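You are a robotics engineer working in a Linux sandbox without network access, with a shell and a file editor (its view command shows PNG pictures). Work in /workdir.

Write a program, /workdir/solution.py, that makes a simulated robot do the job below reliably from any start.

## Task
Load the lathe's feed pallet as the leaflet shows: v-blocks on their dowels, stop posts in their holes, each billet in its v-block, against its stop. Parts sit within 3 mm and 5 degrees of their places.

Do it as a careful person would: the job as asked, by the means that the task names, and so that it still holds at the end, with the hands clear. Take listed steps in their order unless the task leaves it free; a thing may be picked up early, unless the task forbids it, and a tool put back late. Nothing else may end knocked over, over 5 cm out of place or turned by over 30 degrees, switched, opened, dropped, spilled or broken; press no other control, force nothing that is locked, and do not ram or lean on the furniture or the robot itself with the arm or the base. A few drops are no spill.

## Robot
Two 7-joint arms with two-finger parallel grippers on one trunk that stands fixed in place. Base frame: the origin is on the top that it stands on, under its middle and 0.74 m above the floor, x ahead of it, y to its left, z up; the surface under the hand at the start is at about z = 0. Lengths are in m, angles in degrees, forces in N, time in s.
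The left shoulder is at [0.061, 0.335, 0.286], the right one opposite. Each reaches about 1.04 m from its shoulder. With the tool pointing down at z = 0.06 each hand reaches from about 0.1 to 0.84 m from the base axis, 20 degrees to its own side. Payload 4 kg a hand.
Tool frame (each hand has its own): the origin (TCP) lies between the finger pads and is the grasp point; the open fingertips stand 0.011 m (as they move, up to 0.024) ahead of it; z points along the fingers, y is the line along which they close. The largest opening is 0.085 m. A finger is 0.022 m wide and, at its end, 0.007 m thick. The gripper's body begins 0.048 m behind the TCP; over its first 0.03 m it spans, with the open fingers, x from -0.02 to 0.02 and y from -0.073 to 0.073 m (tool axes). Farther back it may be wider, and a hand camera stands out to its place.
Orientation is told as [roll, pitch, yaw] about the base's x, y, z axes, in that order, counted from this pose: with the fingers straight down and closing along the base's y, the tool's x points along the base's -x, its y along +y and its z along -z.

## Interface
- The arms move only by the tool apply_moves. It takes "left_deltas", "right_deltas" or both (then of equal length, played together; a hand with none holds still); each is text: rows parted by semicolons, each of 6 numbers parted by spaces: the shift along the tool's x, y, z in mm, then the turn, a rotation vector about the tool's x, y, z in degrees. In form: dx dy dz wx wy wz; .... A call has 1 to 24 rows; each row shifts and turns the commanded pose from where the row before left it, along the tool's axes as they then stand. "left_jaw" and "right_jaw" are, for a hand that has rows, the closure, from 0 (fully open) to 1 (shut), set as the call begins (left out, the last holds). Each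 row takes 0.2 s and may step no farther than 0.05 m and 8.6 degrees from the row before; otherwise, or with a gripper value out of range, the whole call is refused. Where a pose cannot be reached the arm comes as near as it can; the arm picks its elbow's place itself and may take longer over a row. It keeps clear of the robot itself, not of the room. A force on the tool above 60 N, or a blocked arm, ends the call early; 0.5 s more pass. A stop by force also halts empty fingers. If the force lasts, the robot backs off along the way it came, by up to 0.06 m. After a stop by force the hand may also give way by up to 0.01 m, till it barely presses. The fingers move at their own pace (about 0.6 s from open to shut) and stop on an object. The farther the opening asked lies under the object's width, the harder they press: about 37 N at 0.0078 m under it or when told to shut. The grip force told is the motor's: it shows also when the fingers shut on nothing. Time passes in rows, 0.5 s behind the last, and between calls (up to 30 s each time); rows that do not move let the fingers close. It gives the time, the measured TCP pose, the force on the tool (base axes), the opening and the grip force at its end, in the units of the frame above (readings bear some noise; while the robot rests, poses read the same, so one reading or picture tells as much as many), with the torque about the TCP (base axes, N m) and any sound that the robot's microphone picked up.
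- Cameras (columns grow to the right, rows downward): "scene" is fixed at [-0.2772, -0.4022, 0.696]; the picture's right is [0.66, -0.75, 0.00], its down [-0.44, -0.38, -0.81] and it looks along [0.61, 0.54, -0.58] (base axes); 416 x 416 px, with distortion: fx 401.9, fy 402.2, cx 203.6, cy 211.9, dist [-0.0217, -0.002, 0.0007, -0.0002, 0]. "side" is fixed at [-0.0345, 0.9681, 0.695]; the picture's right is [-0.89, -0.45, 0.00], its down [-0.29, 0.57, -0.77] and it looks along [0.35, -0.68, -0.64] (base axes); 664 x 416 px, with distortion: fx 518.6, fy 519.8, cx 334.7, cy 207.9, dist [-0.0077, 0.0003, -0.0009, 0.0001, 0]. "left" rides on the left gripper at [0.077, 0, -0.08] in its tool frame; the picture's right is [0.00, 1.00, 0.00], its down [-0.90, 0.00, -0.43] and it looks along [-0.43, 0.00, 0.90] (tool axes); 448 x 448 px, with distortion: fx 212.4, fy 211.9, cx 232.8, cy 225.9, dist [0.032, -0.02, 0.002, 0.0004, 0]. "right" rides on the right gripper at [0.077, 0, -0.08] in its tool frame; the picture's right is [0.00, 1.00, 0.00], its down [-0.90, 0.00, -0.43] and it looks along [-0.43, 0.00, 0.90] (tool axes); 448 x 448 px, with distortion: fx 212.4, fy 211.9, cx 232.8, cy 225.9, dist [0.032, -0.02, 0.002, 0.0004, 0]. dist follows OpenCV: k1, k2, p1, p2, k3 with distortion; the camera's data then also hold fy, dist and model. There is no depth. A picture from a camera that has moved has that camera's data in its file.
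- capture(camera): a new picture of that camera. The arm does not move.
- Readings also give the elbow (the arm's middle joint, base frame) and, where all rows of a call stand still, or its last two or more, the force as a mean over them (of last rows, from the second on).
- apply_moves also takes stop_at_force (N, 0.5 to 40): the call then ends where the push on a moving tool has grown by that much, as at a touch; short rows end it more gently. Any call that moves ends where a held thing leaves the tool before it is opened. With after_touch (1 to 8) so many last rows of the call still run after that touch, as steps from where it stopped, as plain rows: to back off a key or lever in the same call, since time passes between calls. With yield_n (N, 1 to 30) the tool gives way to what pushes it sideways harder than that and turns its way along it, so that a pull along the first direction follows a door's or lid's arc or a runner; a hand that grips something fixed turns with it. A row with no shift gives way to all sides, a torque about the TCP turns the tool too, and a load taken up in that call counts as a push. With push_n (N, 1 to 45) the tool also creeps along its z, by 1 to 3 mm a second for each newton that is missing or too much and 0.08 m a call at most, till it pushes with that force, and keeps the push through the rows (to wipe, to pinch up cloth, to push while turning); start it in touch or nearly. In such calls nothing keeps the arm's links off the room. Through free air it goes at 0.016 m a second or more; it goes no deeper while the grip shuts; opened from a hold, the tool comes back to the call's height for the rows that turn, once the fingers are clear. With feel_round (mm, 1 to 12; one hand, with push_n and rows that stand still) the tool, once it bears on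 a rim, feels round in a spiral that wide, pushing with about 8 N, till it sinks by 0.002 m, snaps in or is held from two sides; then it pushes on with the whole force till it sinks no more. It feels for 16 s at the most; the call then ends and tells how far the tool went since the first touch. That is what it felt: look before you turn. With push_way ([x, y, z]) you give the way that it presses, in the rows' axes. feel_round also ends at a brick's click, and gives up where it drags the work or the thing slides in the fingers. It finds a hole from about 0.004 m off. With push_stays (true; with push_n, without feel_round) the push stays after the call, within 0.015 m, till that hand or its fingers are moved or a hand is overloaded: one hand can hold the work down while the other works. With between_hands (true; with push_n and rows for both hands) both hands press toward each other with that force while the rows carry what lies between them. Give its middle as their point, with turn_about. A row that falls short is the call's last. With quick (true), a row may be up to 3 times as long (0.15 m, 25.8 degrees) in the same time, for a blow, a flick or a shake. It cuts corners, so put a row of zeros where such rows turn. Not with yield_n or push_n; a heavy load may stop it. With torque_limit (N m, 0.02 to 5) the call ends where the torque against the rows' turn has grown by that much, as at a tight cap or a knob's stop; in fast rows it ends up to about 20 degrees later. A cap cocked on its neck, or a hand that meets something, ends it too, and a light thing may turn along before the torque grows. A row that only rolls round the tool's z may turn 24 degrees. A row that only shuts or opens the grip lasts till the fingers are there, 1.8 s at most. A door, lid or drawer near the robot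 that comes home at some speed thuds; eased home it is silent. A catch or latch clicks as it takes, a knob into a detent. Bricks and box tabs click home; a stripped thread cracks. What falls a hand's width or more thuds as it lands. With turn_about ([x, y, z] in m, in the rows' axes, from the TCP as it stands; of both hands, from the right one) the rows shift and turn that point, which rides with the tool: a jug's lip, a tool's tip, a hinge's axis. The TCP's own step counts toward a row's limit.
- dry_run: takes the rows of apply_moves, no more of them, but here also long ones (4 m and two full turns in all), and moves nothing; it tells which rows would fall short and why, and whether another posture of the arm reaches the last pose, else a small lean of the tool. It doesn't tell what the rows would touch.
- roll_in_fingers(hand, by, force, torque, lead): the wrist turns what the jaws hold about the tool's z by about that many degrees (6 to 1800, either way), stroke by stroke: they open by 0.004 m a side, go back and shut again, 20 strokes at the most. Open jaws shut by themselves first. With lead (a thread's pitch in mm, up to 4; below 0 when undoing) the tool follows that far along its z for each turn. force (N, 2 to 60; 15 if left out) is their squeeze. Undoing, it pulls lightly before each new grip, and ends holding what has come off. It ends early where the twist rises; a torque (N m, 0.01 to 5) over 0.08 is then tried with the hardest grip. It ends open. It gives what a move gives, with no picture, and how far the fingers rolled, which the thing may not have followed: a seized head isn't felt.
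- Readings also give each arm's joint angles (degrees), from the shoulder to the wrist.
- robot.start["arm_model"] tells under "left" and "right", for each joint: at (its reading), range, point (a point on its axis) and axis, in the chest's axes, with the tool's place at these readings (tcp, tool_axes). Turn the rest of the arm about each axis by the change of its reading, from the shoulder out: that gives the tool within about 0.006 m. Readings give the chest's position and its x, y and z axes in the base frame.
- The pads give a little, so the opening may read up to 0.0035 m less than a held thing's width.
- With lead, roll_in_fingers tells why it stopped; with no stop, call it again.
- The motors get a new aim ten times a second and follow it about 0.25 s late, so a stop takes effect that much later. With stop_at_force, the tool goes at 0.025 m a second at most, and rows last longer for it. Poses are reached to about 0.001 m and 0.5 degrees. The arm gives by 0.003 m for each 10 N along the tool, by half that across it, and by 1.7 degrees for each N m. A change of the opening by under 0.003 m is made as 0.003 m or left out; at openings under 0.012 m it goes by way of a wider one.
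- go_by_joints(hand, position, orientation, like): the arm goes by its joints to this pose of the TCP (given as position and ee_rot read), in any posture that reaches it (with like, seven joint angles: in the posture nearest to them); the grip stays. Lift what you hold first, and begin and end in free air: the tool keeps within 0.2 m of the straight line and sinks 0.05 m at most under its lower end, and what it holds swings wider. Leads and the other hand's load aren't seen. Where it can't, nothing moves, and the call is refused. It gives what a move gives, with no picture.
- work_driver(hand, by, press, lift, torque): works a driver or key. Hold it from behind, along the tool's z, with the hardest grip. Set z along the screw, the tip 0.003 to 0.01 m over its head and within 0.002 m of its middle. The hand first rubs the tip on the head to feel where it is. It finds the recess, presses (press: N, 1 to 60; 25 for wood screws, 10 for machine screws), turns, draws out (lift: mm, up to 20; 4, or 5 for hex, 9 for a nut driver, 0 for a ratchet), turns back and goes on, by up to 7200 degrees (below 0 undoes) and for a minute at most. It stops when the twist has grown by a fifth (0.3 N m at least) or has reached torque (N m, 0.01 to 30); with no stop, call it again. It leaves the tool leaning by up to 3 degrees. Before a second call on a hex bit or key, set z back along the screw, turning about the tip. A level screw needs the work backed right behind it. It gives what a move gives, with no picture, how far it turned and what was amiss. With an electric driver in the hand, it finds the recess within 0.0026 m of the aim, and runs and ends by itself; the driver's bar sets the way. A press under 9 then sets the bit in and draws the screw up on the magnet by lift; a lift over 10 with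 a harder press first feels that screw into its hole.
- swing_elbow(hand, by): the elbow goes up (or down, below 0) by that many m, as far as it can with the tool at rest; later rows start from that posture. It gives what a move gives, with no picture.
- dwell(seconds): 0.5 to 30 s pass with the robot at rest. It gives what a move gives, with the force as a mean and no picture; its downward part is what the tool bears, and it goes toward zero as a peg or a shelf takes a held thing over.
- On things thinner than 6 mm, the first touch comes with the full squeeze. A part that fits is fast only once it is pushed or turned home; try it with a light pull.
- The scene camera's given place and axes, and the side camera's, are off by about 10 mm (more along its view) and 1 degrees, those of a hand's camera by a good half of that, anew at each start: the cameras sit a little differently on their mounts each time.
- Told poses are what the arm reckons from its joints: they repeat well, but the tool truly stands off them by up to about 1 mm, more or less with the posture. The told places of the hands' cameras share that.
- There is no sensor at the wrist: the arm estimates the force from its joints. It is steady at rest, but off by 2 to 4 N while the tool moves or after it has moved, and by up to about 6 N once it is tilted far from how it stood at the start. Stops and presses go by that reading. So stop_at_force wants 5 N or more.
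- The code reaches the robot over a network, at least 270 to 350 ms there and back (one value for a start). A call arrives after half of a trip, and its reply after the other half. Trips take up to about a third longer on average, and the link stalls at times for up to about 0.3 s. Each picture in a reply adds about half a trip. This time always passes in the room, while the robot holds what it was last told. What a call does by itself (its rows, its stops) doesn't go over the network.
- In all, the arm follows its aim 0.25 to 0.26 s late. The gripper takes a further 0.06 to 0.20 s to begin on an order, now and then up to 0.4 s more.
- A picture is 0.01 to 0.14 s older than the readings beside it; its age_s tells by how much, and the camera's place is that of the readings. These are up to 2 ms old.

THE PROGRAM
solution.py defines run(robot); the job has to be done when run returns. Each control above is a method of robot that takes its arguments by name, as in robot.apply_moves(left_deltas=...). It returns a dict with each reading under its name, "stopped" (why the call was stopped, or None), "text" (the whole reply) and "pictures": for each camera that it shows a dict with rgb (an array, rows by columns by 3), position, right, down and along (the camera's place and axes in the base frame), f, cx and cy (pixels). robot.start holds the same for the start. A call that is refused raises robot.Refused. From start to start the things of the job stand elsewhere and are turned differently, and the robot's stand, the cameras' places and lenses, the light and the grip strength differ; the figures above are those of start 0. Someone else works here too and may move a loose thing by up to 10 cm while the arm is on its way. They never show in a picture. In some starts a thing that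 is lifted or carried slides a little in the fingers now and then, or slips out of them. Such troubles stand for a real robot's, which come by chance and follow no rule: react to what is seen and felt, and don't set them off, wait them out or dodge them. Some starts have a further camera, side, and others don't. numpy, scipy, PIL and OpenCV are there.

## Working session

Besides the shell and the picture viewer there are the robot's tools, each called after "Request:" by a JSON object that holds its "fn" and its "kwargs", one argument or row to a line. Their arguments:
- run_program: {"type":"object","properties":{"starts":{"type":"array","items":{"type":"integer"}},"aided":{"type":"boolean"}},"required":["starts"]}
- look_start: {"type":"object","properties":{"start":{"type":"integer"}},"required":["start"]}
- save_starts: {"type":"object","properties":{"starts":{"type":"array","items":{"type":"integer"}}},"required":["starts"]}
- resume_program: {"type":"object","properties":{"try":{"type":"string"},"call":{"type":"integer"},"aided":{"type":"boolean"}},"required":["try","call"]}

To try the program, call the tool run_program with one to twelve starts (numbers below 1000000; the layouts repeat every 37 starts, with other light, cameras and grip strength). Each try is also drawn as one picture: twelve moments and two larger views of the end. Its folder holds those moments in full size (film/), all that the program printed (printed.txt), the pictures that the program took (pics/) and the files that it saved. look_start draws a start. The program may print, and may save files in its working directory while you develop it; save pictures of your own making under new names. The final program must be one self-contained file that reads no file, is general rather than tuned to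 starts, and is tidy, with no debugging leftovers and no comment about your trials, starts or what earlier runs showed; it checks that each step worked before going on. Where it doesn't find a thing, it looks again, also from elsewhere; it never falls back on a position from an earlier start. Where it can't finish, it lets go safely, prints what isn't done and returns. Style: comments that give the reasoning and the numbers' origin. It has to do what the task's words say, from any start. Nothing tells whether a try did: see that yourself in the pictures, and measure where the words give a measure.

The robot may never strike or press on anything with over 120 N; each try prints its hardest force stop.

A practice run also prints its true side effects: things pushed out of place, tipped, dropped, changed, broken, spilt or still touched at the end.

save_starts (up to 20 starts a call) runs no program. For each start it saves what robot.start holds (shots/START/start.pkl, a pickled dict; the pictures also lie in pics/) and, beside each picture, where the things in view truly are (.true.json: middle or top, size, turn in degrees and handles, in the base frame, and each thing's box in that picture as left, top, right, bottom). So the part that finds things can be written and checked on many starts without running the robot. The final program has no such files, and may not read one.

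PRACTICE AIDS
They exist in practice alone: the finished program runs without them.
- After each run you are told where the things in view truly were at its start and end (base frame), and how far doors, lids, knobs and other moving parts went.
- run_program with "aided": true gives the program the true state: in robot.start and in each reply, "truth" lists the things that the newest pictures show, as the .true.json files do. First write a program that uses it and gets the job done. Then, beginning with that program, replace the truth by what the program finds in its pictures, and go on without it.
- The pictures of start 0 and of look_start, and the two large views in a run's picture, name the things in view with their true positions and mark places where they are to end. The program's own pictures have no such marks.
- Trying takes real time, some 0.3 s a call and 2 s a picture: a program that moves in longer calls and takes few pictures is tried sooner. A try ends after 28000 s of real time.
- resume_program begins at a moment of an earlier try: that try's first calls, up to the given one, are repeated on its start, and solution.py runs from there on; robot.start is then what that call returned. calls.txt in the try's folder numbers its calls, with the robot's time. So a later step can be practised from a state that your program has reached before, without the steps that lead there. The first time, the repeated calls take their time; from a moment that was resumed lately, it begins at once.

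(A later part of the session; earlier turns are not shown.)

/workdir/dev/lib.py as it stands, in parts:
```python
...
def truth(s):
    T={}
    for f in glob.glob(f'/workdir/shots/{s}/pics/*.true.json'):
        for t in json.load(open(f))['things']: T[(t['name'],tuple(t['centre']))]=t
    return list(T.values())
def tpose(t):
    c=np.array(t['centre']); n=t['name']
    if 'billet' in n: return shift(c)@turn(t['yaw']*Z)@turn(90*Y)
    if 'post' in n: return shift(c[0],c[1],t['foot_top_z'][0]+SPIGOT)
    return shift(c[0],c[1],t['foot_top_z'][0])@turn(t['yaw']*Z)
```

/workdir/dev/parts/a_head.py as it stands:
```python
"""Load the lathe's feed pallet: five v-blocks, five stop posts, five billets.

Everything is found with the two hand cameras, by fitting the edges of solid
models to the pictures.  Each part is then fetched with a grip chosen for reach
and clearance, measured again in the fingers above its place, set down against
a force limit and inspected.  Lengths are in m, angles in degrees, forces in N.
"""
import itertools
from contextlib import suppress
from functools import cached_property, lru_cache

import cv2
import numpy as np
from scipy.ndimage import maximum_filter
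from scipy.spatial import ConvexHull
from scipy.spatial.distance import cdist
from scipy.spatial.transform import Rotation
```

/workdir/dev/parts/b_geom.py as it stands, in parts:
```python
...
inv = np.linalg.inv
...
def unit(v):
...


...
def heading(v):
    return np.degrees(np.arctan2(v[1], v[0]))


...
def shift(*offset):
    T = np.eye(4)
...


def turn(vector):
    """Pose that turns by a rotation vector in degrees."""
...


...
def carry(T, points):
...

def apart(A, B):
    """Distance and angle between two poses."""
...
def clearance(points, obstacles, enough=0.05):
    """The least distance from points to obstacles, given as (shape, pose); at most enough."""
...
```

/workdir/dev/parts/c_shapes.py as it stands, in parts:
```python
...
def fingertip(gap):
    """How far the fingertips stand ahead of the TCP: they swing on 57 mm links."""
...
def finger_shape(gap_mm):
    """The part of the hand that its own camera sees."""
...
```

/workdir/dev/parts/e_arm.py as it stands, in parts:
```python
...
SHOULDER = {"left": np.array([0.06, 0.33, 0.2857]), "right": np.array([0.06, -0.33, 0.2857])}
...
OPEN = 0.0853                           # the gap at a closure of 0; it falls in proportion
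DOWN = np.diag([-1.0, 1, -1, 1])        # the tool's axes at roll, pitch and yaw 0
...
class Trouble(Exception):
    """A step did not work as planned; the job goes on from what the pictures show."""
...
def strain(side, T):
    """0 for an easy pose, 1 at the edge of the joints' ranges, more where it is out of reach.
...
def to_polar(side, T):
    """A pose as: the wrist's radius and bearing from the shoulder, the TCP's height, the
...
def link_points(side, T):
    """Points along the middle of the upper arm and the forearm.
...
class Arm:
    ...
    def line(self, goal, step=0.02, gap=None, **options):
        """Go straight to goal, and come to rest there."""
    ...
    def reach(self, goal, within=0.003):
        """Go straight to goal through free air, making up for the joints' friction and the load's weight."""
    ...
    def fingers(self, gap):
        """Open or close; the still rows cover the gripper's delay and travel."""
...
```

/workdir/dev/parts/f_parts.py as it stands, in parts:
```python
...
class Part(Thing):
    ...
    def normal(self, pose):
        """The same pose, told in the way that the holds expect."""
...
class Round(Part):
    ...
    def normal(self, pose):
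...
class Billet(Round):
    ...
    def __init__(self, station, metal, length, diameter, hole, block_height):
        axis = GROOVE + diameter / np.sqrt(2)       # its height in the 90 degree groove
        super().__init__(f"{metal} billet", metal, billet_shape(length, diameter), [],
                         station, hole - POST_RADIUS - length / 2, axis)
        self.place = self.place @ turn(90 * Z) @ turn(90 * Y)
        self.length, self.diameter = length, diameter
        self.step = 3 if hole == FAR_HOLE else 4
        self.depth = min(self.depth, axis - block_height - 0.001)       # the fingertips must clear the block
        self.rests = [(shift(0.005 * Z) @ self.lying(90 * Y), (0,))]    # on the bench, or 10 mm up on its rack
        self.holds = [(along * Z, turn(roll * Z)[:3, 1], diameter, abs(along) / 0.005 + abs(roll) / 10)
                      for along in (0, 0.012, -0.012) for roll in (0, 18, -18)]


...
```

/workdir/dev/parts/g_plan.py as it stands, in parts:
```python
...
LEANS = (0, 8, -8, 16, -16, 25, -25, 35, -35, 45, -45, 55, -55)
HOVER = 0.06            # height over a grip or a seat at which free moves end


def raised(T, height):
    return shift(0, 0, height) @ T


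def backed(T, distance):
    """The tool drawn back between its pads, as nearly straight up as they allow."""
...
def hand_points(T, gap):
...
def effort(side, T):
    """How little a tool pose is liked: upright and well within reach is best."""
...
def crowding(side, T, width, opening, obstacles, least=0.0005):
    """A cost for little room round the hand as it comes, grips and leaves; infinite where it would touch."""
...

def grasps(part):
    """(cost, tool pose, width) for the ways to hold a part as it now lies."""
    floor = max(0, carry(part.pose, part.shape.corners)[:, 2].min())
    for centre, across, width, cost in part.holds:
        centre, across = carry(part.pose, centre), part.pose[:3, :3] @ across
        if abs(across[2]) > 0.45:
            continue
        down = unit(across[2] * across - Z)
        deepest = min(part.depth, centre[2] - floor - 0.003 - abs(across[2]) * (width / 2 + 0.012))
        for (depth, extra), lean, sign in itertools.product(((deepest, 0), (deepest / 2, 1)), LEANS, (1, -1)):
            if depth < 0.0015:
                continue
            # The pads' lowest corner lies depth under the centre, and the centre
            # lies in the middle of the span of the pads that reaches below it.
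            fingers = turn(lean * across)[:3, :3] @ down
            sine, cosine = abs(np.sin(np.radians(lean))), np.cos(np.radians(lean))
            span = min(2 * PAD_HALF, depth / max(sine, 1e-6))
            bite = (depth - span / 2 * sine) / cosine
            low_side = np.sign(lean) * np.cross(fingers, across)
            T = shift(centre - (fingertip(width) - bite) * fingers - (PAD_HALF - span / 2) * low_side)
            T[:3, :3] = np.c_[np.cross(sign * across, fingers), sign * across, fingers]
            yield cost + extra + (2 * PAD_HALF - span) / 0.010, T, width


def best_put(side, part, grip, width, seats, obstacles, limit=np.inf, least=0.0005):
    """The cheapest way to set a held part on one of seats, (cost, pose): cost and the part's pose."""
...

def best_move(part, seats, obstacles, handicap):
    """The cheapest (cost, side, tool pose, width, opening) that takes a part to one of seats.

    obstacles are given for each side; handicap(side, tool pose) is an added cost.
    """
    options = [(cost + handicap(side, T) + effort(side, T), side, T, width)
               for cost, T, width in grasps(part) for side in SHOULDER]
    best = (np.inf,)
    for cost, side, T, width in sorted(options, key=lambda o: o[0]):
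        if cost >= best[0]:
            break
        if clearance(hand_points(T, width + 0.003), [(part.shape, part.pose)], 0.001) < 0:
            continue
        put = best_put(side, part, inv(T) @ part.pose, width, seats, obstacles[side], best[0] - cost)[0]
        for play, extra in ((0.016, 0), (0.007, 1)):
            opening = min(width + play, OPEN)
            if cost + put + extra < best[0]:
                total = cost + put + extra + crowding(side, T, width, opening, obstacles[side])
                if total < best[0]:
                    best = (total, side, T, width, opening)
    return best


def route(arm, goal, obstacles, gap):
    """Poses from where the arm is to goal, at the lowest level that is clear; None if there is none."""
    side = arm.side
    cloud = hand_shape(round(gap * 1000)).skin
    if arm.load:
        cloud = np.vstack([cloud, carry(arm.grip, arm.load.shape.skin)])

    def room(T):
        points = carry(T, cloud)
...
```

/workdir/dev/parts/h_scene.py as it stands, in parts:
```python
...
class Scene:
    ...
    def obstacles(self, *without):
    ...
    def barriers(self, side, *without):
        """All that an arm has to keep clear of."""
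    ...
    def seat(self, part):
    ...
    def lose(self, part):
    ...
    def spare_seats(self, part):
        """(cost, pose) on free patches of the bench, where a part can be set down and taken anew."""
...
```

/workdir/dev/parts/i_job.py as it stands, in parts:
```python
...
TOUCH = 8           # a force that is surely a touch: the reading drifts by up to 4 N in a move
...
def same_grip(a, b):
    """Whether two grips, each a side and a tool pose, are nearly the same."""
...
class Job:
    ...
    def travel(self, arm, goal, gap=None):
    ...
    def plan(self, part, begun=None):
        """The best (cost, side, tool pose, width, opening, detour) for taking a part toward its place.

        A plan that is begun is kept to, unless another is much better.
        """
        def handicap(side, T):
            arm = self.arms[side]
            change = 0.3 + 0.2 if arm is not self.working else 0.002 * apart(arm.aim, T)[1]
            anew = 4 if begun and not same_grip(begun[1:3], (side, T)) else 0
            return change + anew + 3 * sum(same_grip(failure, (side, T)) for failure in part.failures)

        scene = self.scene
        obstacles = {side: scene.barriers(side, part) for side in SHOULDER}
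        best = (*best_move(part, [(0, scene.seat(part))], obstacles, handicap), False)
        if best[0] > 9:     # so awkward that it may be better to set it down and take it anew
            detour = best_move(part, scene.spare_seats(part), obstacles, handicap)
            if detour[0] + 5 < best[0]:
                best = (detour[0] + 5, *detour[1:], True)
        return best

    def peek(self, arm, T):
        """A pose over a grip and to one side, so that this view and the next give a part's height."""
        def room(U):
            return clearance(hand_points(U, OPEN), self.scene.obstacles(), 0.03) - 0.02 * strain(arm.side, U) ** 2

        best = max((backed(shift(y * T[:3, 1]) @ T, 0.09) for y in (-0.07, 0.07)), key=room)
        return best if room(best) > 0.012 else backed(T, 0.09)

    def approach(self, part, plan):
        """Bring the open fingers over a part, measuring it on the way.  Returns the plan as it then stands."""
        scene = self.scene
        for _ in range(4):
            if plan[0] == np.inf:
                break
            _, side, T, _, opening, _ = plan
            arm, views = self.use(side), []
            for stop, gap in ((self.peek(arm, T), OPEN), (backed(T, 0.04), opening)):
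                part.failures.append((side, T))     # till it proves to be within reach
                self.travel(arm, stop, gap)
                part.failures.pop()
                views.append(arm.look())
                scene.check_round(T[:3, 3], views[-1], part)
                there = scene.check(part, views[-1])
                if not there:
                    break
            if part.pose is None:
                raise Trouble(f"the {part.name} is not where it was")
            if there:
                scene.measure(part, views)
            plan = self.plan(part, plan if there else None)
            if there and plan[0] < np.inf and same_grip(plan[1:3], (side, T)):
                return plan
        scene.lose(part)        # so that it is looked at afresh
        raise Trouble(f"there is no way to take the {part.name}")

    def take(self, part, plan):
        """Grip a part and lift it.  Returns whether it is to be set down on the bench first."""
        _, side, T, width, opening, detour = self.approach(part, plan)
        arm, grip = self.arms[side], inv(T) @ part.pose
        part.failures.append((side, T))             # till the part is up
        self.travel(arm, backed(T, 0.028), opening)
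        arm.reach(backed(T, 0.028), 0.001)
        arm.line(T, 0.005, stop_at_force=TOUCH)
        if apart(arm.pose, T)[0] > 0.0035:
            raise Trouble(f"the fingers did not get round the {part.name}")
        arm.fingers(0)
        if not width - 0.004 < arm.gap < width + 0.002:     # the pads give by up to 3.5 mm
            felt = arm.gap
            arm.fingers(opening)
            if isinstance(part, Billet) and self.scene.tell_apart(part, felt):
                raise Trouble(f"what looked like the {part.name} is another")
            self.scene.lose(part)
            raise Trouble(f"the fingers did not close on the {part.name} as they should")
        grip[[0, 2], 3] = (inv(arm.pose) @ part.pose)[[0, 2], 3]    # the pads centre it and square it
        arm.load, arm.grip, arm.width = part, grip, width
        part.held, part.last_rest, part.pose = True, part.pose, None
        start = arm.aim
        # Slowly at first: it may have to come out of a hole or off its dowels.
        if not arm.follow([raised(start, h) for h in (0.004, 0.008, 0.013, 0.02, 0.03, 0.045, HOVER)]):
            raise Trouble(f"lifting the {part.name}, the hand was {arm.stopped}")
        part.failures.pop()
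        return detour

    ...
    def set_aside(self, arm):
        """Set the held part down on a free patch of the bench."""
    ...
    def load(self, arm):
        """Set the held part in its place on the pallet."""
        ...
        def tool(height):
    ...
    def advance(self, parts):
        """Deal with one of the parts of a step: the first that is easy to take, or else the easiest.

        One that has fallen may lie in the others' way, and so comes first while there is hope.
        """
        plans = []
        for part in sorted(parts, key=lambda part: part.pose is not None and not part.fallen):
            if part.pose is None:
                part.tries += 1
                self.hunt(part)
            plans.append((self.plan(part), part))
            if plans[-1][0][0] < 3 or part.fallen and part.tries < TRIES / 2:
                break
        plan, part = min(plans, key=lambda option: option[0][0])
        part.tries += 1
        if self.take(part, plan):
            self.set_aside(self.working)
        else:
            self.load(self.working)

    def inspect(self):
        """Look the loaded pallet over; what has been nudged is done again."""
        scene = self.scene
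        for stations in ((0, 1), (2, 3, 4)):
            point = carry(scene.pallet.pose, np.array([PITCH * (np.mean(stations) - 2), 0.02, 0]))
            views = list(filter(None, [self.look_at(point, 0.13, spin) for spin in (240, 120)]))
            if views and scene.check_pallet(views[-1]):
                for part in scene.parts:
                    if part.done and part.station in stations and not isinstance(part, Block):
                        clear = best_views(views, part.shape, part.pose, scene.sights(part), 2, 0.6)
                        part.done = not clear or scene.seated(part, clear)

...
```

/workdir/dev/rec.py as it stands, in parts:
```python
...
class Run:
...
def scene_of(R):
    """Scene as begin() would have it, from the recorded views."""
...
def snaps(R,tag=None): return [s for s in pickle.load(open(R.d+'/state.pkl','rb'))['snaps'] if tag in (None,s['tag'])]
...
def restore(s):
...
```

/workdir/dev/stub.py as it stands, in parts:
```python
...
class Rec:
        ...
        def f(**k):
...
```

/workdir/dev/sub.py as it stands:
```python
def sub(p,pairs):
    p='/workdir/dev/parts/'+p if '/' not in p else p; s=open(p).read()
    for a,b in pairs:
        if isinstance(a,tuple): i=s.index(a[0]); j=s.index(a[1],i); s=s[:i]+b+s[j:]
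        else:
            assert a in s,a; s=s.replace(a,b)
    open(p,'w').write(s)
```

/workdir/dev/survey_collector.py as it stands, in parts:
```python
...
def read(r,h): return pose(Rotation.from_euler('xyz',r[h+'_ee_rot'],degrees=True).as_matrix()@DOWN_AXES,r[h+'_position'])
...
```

```bash
cd /workdir; python3 - <<'E'
exec(open('/workdir/dev/sub.py').read())
sub('a_head.py',[('import itertools\n','import itertools\nfrom collections import namedtuple\n')])
sub('f_parts.py',[('''        self.holds = [(along * Z, turn(roll * Z)[:3, 1], diameter, abs(along) / 0.005 + abs(roll) / 10)
                      for along in (0, 0.012, -0.012) for roll in (0, 18, -18)]
''','''        # Metal billets weigh 0.5 kg and tip in the pads unless held near the middle; nylon weighs a third of that.
        offsets = (0, 0.012, -0.012) + ((0.03, -0.03, 0.048, -0.048) if metal == "nylon" else ())
        self.holds = [(along * Z, turn(roll * Z)[:3, 1], diameter, np.sqrt(abs(along) / 0.002) + abs(roll) / 10)
                      for along in offsets for roll in (0, 18, -18)]
''')])
sub('g_plan.py',[
('''at which free moves end
''','''at which free moves end

# A way to take hold of a part: the tool's pose, the gap on the part and the gap on the way to it.  The
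# part then goes to its place, or aside to be taken anew, or is only shoved by the shut fingertips.
Move = namedtuple("Move", "cost side tool width opening aside shove", defaults=(np.inf,) + (None,) * 6)
'''),
('''def grasps(part):
    """(cost, tool pose, width) for the ways to hold a part as it now lies."""
    floor = max(0, carry(part.pose, part.shape.corners)[:, 2].min())
''','''def grasps(part, pose):
    """(cost, tool pose, width) for the ways to hold a part that lies at pose."""
    floor = max(0, carry(pose, part.shape.corners)[:, 2].min())
'''),
('carry(part.pose, centre), part.pose[:3, :3] @ across','carry(pose, centre), pose[:3, :3] @ across'),
(('def best_move(','def route('),'''def best_move(part, pose, seats, obstacles, handicap, limit=np.inf):
    """The cheapest Move under a limit that takes a part from pose to one of seats, or anywhere if they are None.

    obstacles are given for each side; handicap(side, tool pose) is an added cost.
    """
    options = [(cost + handicap(side, T) + effort(side, T), side, T, width)
               for cost, T, width in grasps(part, pose) for side in SHOULDER]
    best = Move()
    for cost, side, T, width in sorted(options, key=lambda o: o[0]):
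        if cost >= limit:
            break
        if clearance(hand_points(T, width + 0.003), [(part.shape, pose)], 0.001) < 0:
            continue
        extra, opening = min((extra + crowding(side, T, width, opening, obstacles[side]), opening) for extra, opening
                             in ((0, min(width + 0.016, OPEN)), (1, width + 0.007)))
        cost += extra
        if seats and cost < limit:
            cost += best_put(side, part, inv(T) @ pose, width, seats, obstacles[side], limit - cost)[0]
        if cost < limit:
            best, limit = Move(cost, side, T, width, opening), cost
    return best


def best_shove(part, obstacles, handicap):
    """A Move that pushes a part, square to one of its faces, out to where the fingers can get round it."""
    points, middle = carry(part.pose, part.shape.skin), carry(part.pose, part.shape.middle)
    level = min(part.pose[:3, :3].T, key=lambda axis: abs(axis[2]))
    ways = []
    for angle in heading(level) + np.arange(0, 360, 90):
        for length in (0.03, 0.06, 0.09):
            way = length * turn(angle * Z)[:3, 0]
            swept = np.vstack([points + k * way + 0.004 * Z for k in (0.2, 0.4, 0.6, 0.8, 1)])
            if clearance(swept, obstacles["left"]) > -0.001:
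                ways.append((30 * length + best_move(part, shift(way) @ part.pose, None, obstacles,
                                                     lambda *_: 0, 7).cost, way))
    leans = [0 * X] + [lean * turn(a * Z)[:3, 0] for lean in (15, 30, 43) for a in range(0, 360, 45)]
    tools = [turn(lean) @ turn(spin * Z) @ DOWN for lean in leans for spin in range(0, 360, 30)]
    # The tips bear on it low down, or else just under its top.
    tips = [np.r_[middle[:2], z] for z in (max(points[:, 2].min(), 0) + 0.010, points[:, 2].max() - 0.006)]
    poses = [shift(tip - fingertip(0) * tool[:3, 2]) @ tool for tip in tips for tool in tools]
    options = sorted(((effort(side, T), side, T) for T in poses for side in SHOULDER), key=lambda o: o[0])
    for (cost, way), (extra, side, T) in itertools.product(sorted(ways, key=lambda o: o[0]), options):
        if cost + extra == np.inf:
            continue
        step, skin = 0.003 * unit(way), carry(T, finger_shape(0).skin)
        steps = next(k for k in itertools.count() if clearance(skin - k * step, [(part.shape, part.pose)]) > 0.002)
        T, way = shift(-steps * step) @ T, way + 2 * step
        if handicap(side, T) < 3 and all(effort(side, U) + crowding(side, U, 0, 0, obstacles[side]) < 12
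                                         for U in (shift(k * way) @ T for k in (0, 1, 0.3, 0.65))):
            return Move(cost + extra, side, T, 0, 0, shove=way)
    return Move()


'''),
])
sub('i_job.py',[
('''        """The best (cost, side, tool pose, width, opening, detour) for taking a part toward its place.

        A plan that is begun is kept to, unless another is much better.
        """
''','''        """The best Move for bringing a part nearer its place.  One that is begun is kept unless much worse."""
'''),
('same_grip(begun[1:3], (side, T))','same_grip((begun.side, begun.tool), (side, T))'),
(('        best = (*best_move(','    def peek'),'''        best = best_move(part, part.pose, [(0, scene.seat(part))], obstacles, handicap)
        if best.cost > 9:       # so awkward that it may be better to set it down and take it anew
            detour = best_move(part, part.pose, scene.spare_seats(part), obstacles, handicap, best.cost - 5)
            best = detour._replace(cost=detour.cost + 5, aside=True) if detour.side else best
        if best.cost > 24:      # there is no grip, or each has failed
            shove = best_shove(part, obstacles, handicap)
            best = shove._replace(cost=24) if shove.side else best
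        return best

'''),
('''            if plan[0] == np.inf:
                break
            _, side, T, _, opening, _ = plan
''','''            if not plan.side:
                break
            side, T, opening = plan.side, plan.tool, plan.opening
'''),
('if there and plan[0] < np.inf and same_grip(plan[1:3], (side, T)):','if there and same_grip((plan.side, plan.tool), (side, T)):'),
(('    def take(self','        arm.fingers(0)'),'''    def go_down(self, part, plan):
        """Bring the fingers down round a part, or beside it."""
        arm, T = self.working, plan.tool
        self.travel(arm, backed(T, 0.028), plan.opening)
        arm.reach(backed(T, 0.028), 0.001)
        arm.line(T, 0.005, stop_at_force=TOUCH)
        if apart(arm.pose, T)[0] > 0.0035:
            raise Trouble(f"the fingers did not get down at the {part.name}")

    def shove(self, part, way):
        """Push a part along the bench, slowly so that a billet does not roll on."""
        arm, start = self.working, self.working.pose[:3, 3]
        arm.line(shift(way) @ arm.aim, 0.004, stop_at_force=12)
        part.pose = shift((arm.pose[:3, 3] - start) * (1, 1, 0) - 0.005 * unit(way)) @ part.pose
        self.scene.lose(part)
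        arm.line(shift(-0.004 * unit(way)) @ arm.aim)
        arm.line(backed(arm.aim, HOVER))

    def take(self, part, plan):
        """Grip a part and lift it."""
        arm, grip, width, opening = self.working, inv(plan.tool) @ part.pose, plan.width, plan.opening
'''),
('''        part.failures.pop()
        return detour
''',''),
('if plans[-1][0][0] < 3 or','if plans[-1][0].cost < 3 or'),
(('        plan, part = min(plans','    def inspect'),'''        plan, part = min(plans, key=lambda option: option[0].cost)
        part.tries += 1
        plan = self.approach(part, plan)
        part.failures.append((plan.side, plan.tool))        # till the part is up
        self.go_down(part, plan)
        if plan.shove is not None:
            return self.shove(part, plan.shove)
        self.take(part, plan)
        part.failures.pop()
        return self.set_aside(self.working) if plan.aside else self.load(self.working)

'''),
])
E
cat > dev/t_shove.py <<'E'
exec(open('/workdir/dev/rec.py').read())
def tryit(tag,S,p,shove=True):
    obs={s:S.barriers(s,p) for s in SHOULDER}; H=lambda s,T:0
    def pr(n,f):
        t0=time.time(); b=f(); print('  ',n,'%.1f'%b.cost,*((b.side,to_polar(b.side,b.tool),b.tool[:3,3]*1e3,b.shove) if b.side else ()),'%.0fs'%(time.time()-t0),flush=True); return b
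    print(tag,p.name,carry(p.pose,p.shape.middle)*1e3)
    pr('direct',lambda:best_move(p,p.pose,[(0,S.seat(p))],obs,H))
    pr('aside',lambda:best_move(p,p.pose,S.spare_seats(p),obs,H))
    if shove: return pr('shove',lambda:best_shove(p,obs,H))
if __name__=='__main__':
    R=Run('012_start5'); S=scene_of(R); p=[p for p in S.parts if p.colour=='red'][0]
    p.pose=tpose([t for t in truth(5) if 'red' in t['name']][0])
    for q in S.parts:
        if q.colour in('blue','white','yellow','green'): q.pose=S.seat(q)
    tryit('B',S,p)
    R=Run('017_start21'); S,p=restore([s for s in snaps(R,'plan') if s['call']==368][0]); tryit('A',S,p)
    q=[q for q in S.parts if q.colour=='steel' and isinstance(q,Billet)][0]
    q.pose=q.normal(S.pallet.pose@shift(0,-.0827-.0162,.016)@turn(90*Y)); tryit('edge',S,q)
    q.pose=q.normal(S.pallet.pose@shift(0,.0827+.0162,.016)@turn(90*Y)); tryit('edge',S,q)
    R=Run('018_start23'); S,p=restore([s for s in snaps(R,'plan') if s['call']==187][0]); tryit('C',S,p)
    p.pose=p.normal(S.rack.pose@shift(-.0232,0,.008)@turn(90*X)); tryit('rackside',S,p)
    p.pose=p.normal(S.rack.pose@shift(.0232,0,.008)@turn(90*X)); tryit('rackback',S,p)
E
python3 dev/t_shove.py
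```

```text
B red v-block [ 889.  -245.    15.5]
   direct inf 0s
   aside inf 1s
   shove inf 4sTraceback (most recent call last):
  File "/workdir/dev/t_shove.py", line 16, in <module>
    R=Run('017_start21'); S,p=restore([s for s in snaps(R,'plan') if s['call']==368][0]); tryit('A',S,p)
                                      ~~~~~~~~~~~~~~~~~~~~~~~~~~~~~~~~~~~~~~~~~~~~~~^^^
IndexError: list index out of range
```

```bash
cd /workdir; sed -i "s/\[s for s in snaps(R,'plan') if s\['call'\]==368\]\[0\]/[s for s in snaps(R,'plan') if s['call']<=368 and s['part']==11][-1]/" dev/t_shove.py; python3 dev/t_shove.py;  cat > /tmp/t2.py <<'E'
exec(open('/workdir/dev/rec.py').read())
R=Run('012_start5'); S=scene_of(R); p=[p for p in S.parts if p.colour=='red'][0]
p.pose=tpose([t for t in truth(5) if 'red' in t['name']][0])
for q in S.parts:
    if q.colour in('blue','white','yellow','green'): q.pose=S.seat(q)
obs={s:S.barriers(s,p) for s in SHOULDER}
for dy in (0,.015,.03,.045,.06,.09):
    print(dy,['%.1f'%best_move(p,shift(dx,dy,0)@p.pose,None,obs,lambda *_:0).cost for dx in (0,.015,.03,.045,.06,.09)])
E
python3 /tmp/t2.py
```

```text
B red v-block [ 889.  -245.    15.5]
   direct inf 0s
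   aside inf 0s
   shove inf 3s
0 ['inf', 'inf', 'inf', '9.6', '6.7', '6.8']
0.015 ['inf', 'inf', '8.4', '5.6', '6.5', '7.0']
0.03 ['inf', 'inf', '8.7', '5.8', '6.1', '7.3']
0.045 ['inf', '8.7', '5.8', '5.6', '6.1', '7.7']
0.06 ['5.5', '4.5', '4.9', '5.9', '6.2', '8.1']
0.09 ['4.4', '4.7', '5.4', '6.1', '6.5', '8.4']Traceback (most recent call last):
  File "/workdir/dev/t_shove.py", line 16, in <module>
    R=Run('017_start21'); S,p=restore([s for s in snaps(R,'plan') if s['call']<=368 and s['part']==11][-1]); tryit('A',S,p)
                                      ~~~~~~~~~~~~~~~~~~~~~~~~~~~~~~~~~~~~~~~~~~~~~~~~~~~~~~~~~~~~~~~~^^^^
IndexError: list index out of range
```

```bash
cd /workdir; python3 - <<'E'
s=open('dev/t_shove.py').read()
s=s.replace("S,p=restore([s for s in snaps(R,'plan') if s['call']<=368 and s['part']==11][-1]);","S,p=restore(snaps(R,'plan')[-1]); p=S.parts[11];")
open('dev/t_shove.py','w').write(s)
E
python3 dev/t_shove.py | tail -n +5;  cat > /tmp/t2.py <<'E'
exec(open('/workdir/dev/rec.py').read())
R=Run('012_start5'); S=scene_of(R); p=[p for p in S.parts if p.colour=='red'][0]
p.pose=tpose([t for t in truth(5) if 'red' in t['name']][0])
for q in S.parts:
    if q.colour in('blue','white','yellow','green'): q.pose=S.seat(q)
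obs=S.barriers('right',p); middle=carry(p.pose,p.shape.middle)
for ang in (-14,76,31):
  for z in (.01,.025):
   for sd in (0,.01):
    out=[]; way=.05*turn(ang*Z)[:3,0]; side=sd*turn((ang+(90 if ang<30 else -90))*Z)[:3,0]
    for lx in range(-50,1,10):
      for ly in range(-45,-15,5):
        for spin in range(0,360,30):
            T=turn([lx,ly,0])@turn(spin*Z)@DOWN
            T[:3,3]=np.r_[middle[:2],z]+side-fingertip(0)*T[:3,2]
            step, skin = 0.003 * unit(way), carry(T, finger_shape(0).skin)
            steps = next(k for k in itertools.count() if clearance(skin - k * step, [(p.shape, p.pose)]) > 0.002)
            T=shift(-steps*step)@T
            st=max(strain('right',U) for U in(T,shift(way)@T))
            if st>1: continue
            c=min(clearance(hand_points(T,0),obs,.03),clearance(link_points('right',T),obs,.1)-.07)
            out.append((c*1e3,lx,ly,spin,st,steps))
    print(ang,z,sd,np.array(sorted(out,reverse=True))[:3].round(1).tolist())
E
python3 /tmp/t2.py
```

```text
A nylon billet [ 120.37 -274.15   16.86]
   direct 12.2 left [  0.47 -98.08   0.03  19.47 -15.69  51.14] [  82.8  -233.95   32.53] None 2s
   aside 13.1 left [  0.47 -98.08   0.03  19.47 -15.69  51.14] [  82.8  -233.95   32.53] None 3s
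   shove 3.2 left [  0.63 -73.64   0.03 -13.16  -7.19 253.64] [ 180.12 -328.88   33.51] [-0.07  0.07  0.  ] 14s
edge steel billet [168.23 181.22  16.05]
   direct inf 2s
   aside inf 1s
   shove 0.9 right [  0.53  75.37   0.05   0.    -0.   284.63] [194.76 186.26  50.39] [-0.04 -0.01  0.  ] 9s
edge steel billet [362.56 218.14  16.05]
   direct inf 3s
   aside inf 2s
   shove inf 19s
C stop post 2 [512.   222.04   9.11]
   direct inf 1s
   aside inf 1s
   shove inf 1s
rackside stop post 2 [441.56 180.55   8.  ]
   direct inf 1s
   aside inf 1s
   shove 4.1 right [  0.6   69.     0.03 -28.01 -10.75 201.  ] [429.21 228.55  31.08] [ 0.  -0.1  0. ] 10s
rackback stop post 2 [487.96 180.73   8.  ]
   direct inf 1s
   aside inf 1s
   shove inf 6s
-14 0.01 0 [[-7.2, -30.0, -30.0, 0.0, 1.0, 12.0], [-7.5, -50.0, -45.0, 90.0, 1.0, 11.0], [-7.6, -30.0, -35.0, 210.0, 0.4, 12.0]]
-14 0.01 0.01 [[-2.3, -30.0, -35.0, 120.0, 0.5, 12.0], [-3.6, -20.0, -30.0, 240.0, 0.6, 12.0], [-3.6, -40.0, -40.0, 120.0, 0.7, 12.0]]
-14 0.025 0 [[-3.3, -40.0, -40.0, 120.0, 0.5, 11.0], [-4.2, -30.0, -30.0, 120.0, 0.9, 12.0], [-4.4, -50.0, -45.0, 120.0, 0.9, 11.0]]
-14 0.025 0.01 [[1.1, -30.0, -35.0, 270.0, 0.5, 11.0], [0.6, -40.0, -40.0, 270.0, 0.7, 11.0], [0.2, -40.0, -40.0, 120.0, 0.7, 11.0]]
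76 0.01 0 [[-32.5, -20.0, -25.0, 180.0, 0.8, 16.0], [-33.4, -40.0, -35.0, 240.0, 0.6, 19.0], [-34.3, -30.0, -30.0, 180.0, 0.6, 17.0]]
76 0.01 0.01 [[-37.8, -20.0, -25.0, 210.0, 1.0, 17.0], [-40.0, -30.0, -30.0, 270.0, 0.8, 17.0], [-41.0, 0.0, -25.0, 330.0, 0.4, 17.0]]
76 0.025 0 [[-17.7, -30.0, -30.0, 210.0, 0.8, 13.0], [-18.0, -40.0, -35.0, 210.0, 0.8, 15.0], [-20.5, -30.0, -35.0, 210.0, 0.3, 12.0]]
76 0.025 0.01 [[-21.7, -30.0, -35.0, 240.0, 0.5, 12.0], [-25.1, -30.0, -35.0, 210.0, 0.4, 13.0], [-25.3, -20.0, -30.0, 180.0, 0.5, 12.0]]
31 0.01 0 [[-22.8, -40.0, -35.0, 210.0, 0.9, 15.0], [-23.1, -30.0, -30.0, 210.0, 0.8, 15.0], [-24.6, -50.0, -45.0, 210.0, 0.7, 15.0]]
31 0.01 0.01 [[-26.4, -30.0, -30.0, 210.0, 0.8, 15.0], [-26.4, -40.0, -35.0, 210.0, 0.9, 15.0], [-26.6, -30.0, -35.0, 210.0, 0.4, 14.0]]
31 0.025 0 [[-19.2, -30.0, -30.0, 210.0, 0.7, 15.0], [-19.3, -40.0, -35.0, 210.0, 0.8, 15.0], [-20.1, -20.0, -25.0, 210.0, 0.9, 15.0]]
31 0.025 0.01 [[-19.8, -30.0, -30.0, 210.0, 0.9, 14.0], [-20.7, -40.0, -35.0, 210.0, 0.8, 15.0], [-21.8, -40.0, -40.0, 210.0, 0.4, 14.0]]
```

```bash
cd /workdir && ls dev dev/parts && wc -l dev/parts/* && cat dev/build.sh && cat dev/stub.py
```

```text
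dev:
a.png
b.png
ba.py
bak
base.py
brief.py
build.sh
cal.pkl
cam.py
data.py
gaps.py
he0.pkl
kin0.py
lib.py
mkcal.py
mont.py
old_job.py
old_view.py
parts
rec.py
replay.py
side0.png
side1.png
side2.png
stub.py
sub.py
survey_collector.py
t_body.py
t_find.py
t_fit.py
t_fit2.py
t_fix.py
t_holes.py
t_inhand.py
t_model.py
t_plan.py
t_scene.py
t_shove.py
t_vis.py
tab.py
x_capture.py

dev/parts:
a_head.py
b_geom.py
c_shapes.py
d_view.py
e_arm.py
f_parts.py
f_search.py
g_plan.py
h_scene.py
i_job.py
   19 dev/parts/a_head.py
  160 dev/parts/b_geom.py
  136 dev/parts/c_shapes.py
  226 dev/parts/d_view.py
  196 dev/parts/e_arm.py
  123 dev/parts/f_parts.py
  125 dev/parts/f_search.py
  170 dev/parts/g_plan.py
  239 dev/parts/h_scene.py
  411 dev/parts/i_job.py
 1805 total
#!/bin/bash
# build.sh [final|dev]
cd /workdir; cat dev/parts/*.py > solution.py
[ "$1" != final ] && cat dev/stub.py >> solution.py
tar czf dev/bak/$(date +%d%H%M%S).tgz dev/parts
python3 -c "import ast;ast.parse(open('solution.py').read())" && wc -l solution.py


# ---- DEV OVERLAY
import pickle, traceback, sys, time as _time
class Rec:
    def __init__(s, r):
        s.r = r; s.start = r.start; s.Refused = r.Refused; s.calls = []; s.truth = r.start.get('truth'); s.time = 0; s.known = {}
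    def __getattr__(s, n):
        def f(**k):
            rep = getattr(s.r, n)(**k)
            s.calls.append((n, k, {a: ({c: {x: y for x, y in p.items() if x != 'rgb'} for c, p in b.items()} if a == 'pictures' and b else b) for a, b in rep.items()}))
            if rep.get('truth'): s.truth = rep['truth']
            s.time = rep.get('time', s.time)
            if rep.get('stopped') and 'as much as was asked' not in rep['stopped']: say('STOP', rep['stopped'][:300])
            snd = [l for l in (rep.get('text') or '').split('\n') if 'sound' in l.lower() or 'heard' in l.lower()]
            if snd: say('SOUND', snd[0][:150])
            return rep
        return f
def f3(v, k=1000): return '(' + ' '.join('%.1f' % (x * k) for x in v) + ')'
def say(*a): print('%d %.0fs' % (len(REC.calls), REC.time), *a, file=LOGF, flush=True)
def terr(th, pose):
    ts = [t for t in REC.truth or [] if th.name[:6] in t['name']]
    if pose is None or not ts: return ''
    c = carry(pose, th.shape.middle); t = min(ts, key=lambda t: norm(np.array(t['centre']) - c))
    return 'err' + f3(c - np.array(t['centre'])) + ' tilt %s' % t.get('tilt')
def hook(cls, name, after=None, before=None):
    old = getattr(cls, name)
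    def new(self, *a, **k):
        st = before(self, *a, **k) if before else None
        r = old(self, *a, **k)
        if after: after(self, r, st, *a, **k)
        return r
    setattr(cls, name, new)
_fp = fit_pose; LAST = []
def fit_pose(*a, **k):
    r = _fp(*a, **k); LAST.append(r); del LAST[:-4]; return r
_fm = fit_mount
def fit_mount(*a, **k):
    r = _fm(*a, **k); say('mount %.2f' % r[2], f3(twist(inv(CAMERA) @ r[0])[:3])); STATE['mounts'].append(r[0]); return r
_se = search
def search(th, *a, **k):
    r = _se(th, *a, **k); say('search', th.name, '%.2f' % r[0], 'None' if r[1] is None else f3(carry(r[1], th.shape.middle)) + ' up' + f3(r[1][2, :3], 1), terr(th, r[1])); return r
def moved(th, a, b): return 'moved' + f3(carry(b, th.shape.middle) - carry(a, th.shape.middle)) + '%.1fdeg' % apart(a, b)[1]
hook(Scene, 'refit', lambda s, r, st, p, *a: say('refit', p.name, '%.2f' % r, moved(p, st, LAST[-1][0]), terr(p, LAST[-1][0])), lambda s, p, *a: p.pose)
hook(Scene, 'check_pallet', lambda s, r, st, *a: say('pallet %.2f' % LAST[-1][1], moved(s.pallet, st, LAST[-1][0]), terr(s.pallet, s.pallet.pose)), lambda s, *a: s.pallet.pose)
hook(Job, 'measure_load', lambda s, r, st, arm, v: say('inhand', arm.load.name, '%.2f/%.2f' % (LAST[-2][1], LAST[-1][1]), moved(arm.load, st, arm.grip), terr(arm.load, v.hand @ arm.grip), 'gap %.1f' % (arm.gap * 1e3)), lambda s, arm, v: arm.grip)
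hook(Job, 'plan', lambda s, r, st, p, *a: say('plan', p.name, '%.2f' % r[0], *((r[1], to_polar(r[1], r[2]).round(2).tolist(), r[3:]) if r[0] < np.inf else ())))
hook(Scene, 'seated', lambda s, r, st, p, v: say('SEATED' if r else 'NOT SEATED', p.name, '%.1fmm %.1fdeg' % (p.offset(s.seat(p))[0] * 1e3, p.offset(s.seat(p))[1])))
hook(Scene, 'stop_gap', lambda s, r, st, p, v, g: say('stopgap', p.name, 'guess %.1f seen %.1f sup %.2f' % (g * 1e3, r[0] * 1e3, r[1]), terr(p, LAST[-1][0])))
hook(Scene, 'check', lambda s, r, st, p, v: r or say('GONE', p.name))
hook(Arm, 'feel_in', lambda s, r, st: say('FEEL', f3(s.pose[:3, 3] - st[:3, 3]), REC.calls[-1][2]['text'][:0], s.stopped), lambda s: s.pose)
def _true(s, r, st, arm, v):
    ts = [t for t in REC.truth or [] if arm.load.name[:6] in t['name']]
    if ts:
        c = carry(v.hand @ arm.grip0, arm.load.shape.middle); t = min(ts, key=lambda t: norm(t['centre'] - c)); d = t['centre'] - c
        if norm(d) > .002: say('TRUESLIDE', arm.load.name, 'world', f3(d), 'tool', f3(d @ v.hand[:3, :3]), 'tilt', t['tilt'], 'foot/top', t['foot_top_z'])
hook(Job, 'measure_load', _true)
hook(Job, 'take', lambda s, r, st, *a: setattr(s.working, 'grip0', s.working.grip.copy()))
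hook(Arm, 'fingers', lambda s, r, st, g: g == 0 and say('shut gap %.1f' % (s.gap * 1e3), 'F', f3(s.force, 1), REC.calls[-1][2].get(s.side + '_grasp_force')))
def _line(s, r, st, goal, *a, **k):
    if k.get('stop_at_force'): say('guarded', 'free' if r else 'touch', 'off', f3(s.pose[:3, 3] - goal[:3, 3]), '%.1fdeg' % apart(s.pose, goal)[1], 'F', f3(s.force, 1))
hook(Arm, 'line', _line)
hook(Job, 'inspect', None, lambda s: say('INSPECT'))
hook(Job, 'hunt', None, lambda s, p: say('HUNT', p.name))
hook(Job, 'set_aside', None, lambda s, a: say('ASIDE', a.load.name))
_ti = Trouble.__init__
def _trouble(s, *a): Exception.__init__(s, *a); say('TROUBLE', *a)
Trouble.__init__ = _trouble
def snap(job, tag, part):
    S = job.scene
    STATE['snaps'].append(dict(call=len(REC.calls), tag=tag, part=S.parts.index(part), pallet=S.pallet.pose, rack=S.rack.pose, leaflets=[T for s, T in S.fixtures if s is LEAFLET],
        parts=[(p.pose, p.done, p.held, list(p.failures)) for p in S.parts], side=job.working.side, grip=job.working.grip, grip0=getattr(job.working, 'grip0', None), width=job.working.width))
_ji = Job.__init__
def _jinit(s, r): _ji(s, r); globals()['JOB'] = s
Job.__init__ = _jinit
hook(Job, 'measure_load', None, lambda s, arm, v: snap(s, 'inhand', arm.load))
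hook(Job, 'plan', None, lambda s, p, *a: snap(s, 'plan', p))
hook(Job, 'hunt', None, lambda s, p: snap(s, 'hunt', p))
hook(Scene, 'seated', None, lambda s, p, v: snap(JOB, 'seated', p))
hook(Scene, 'refit', None, lambda s, p, *a: snap(JOB, 'refit', p))
_run = run; STATE = {'mounts': [], 'snaps': []}
def run(robot):
    global REC, LOGF
    REC = Rec(robot); LOGF = open('log.txt', 'w'); t0 = _time.process_time()
    try: _run(REC)
    except Exception: traceback.print_exc(file=sys.stdout); traceback.print_exc(file=LOGF)
    say('cpu %.0f' % (_time.process_time() - t0))
    pickle.dump(REC.calls, open('calls.pkl', 'wb')); pickle.dump(STATE, open('state.pkl', 'wb'))
```

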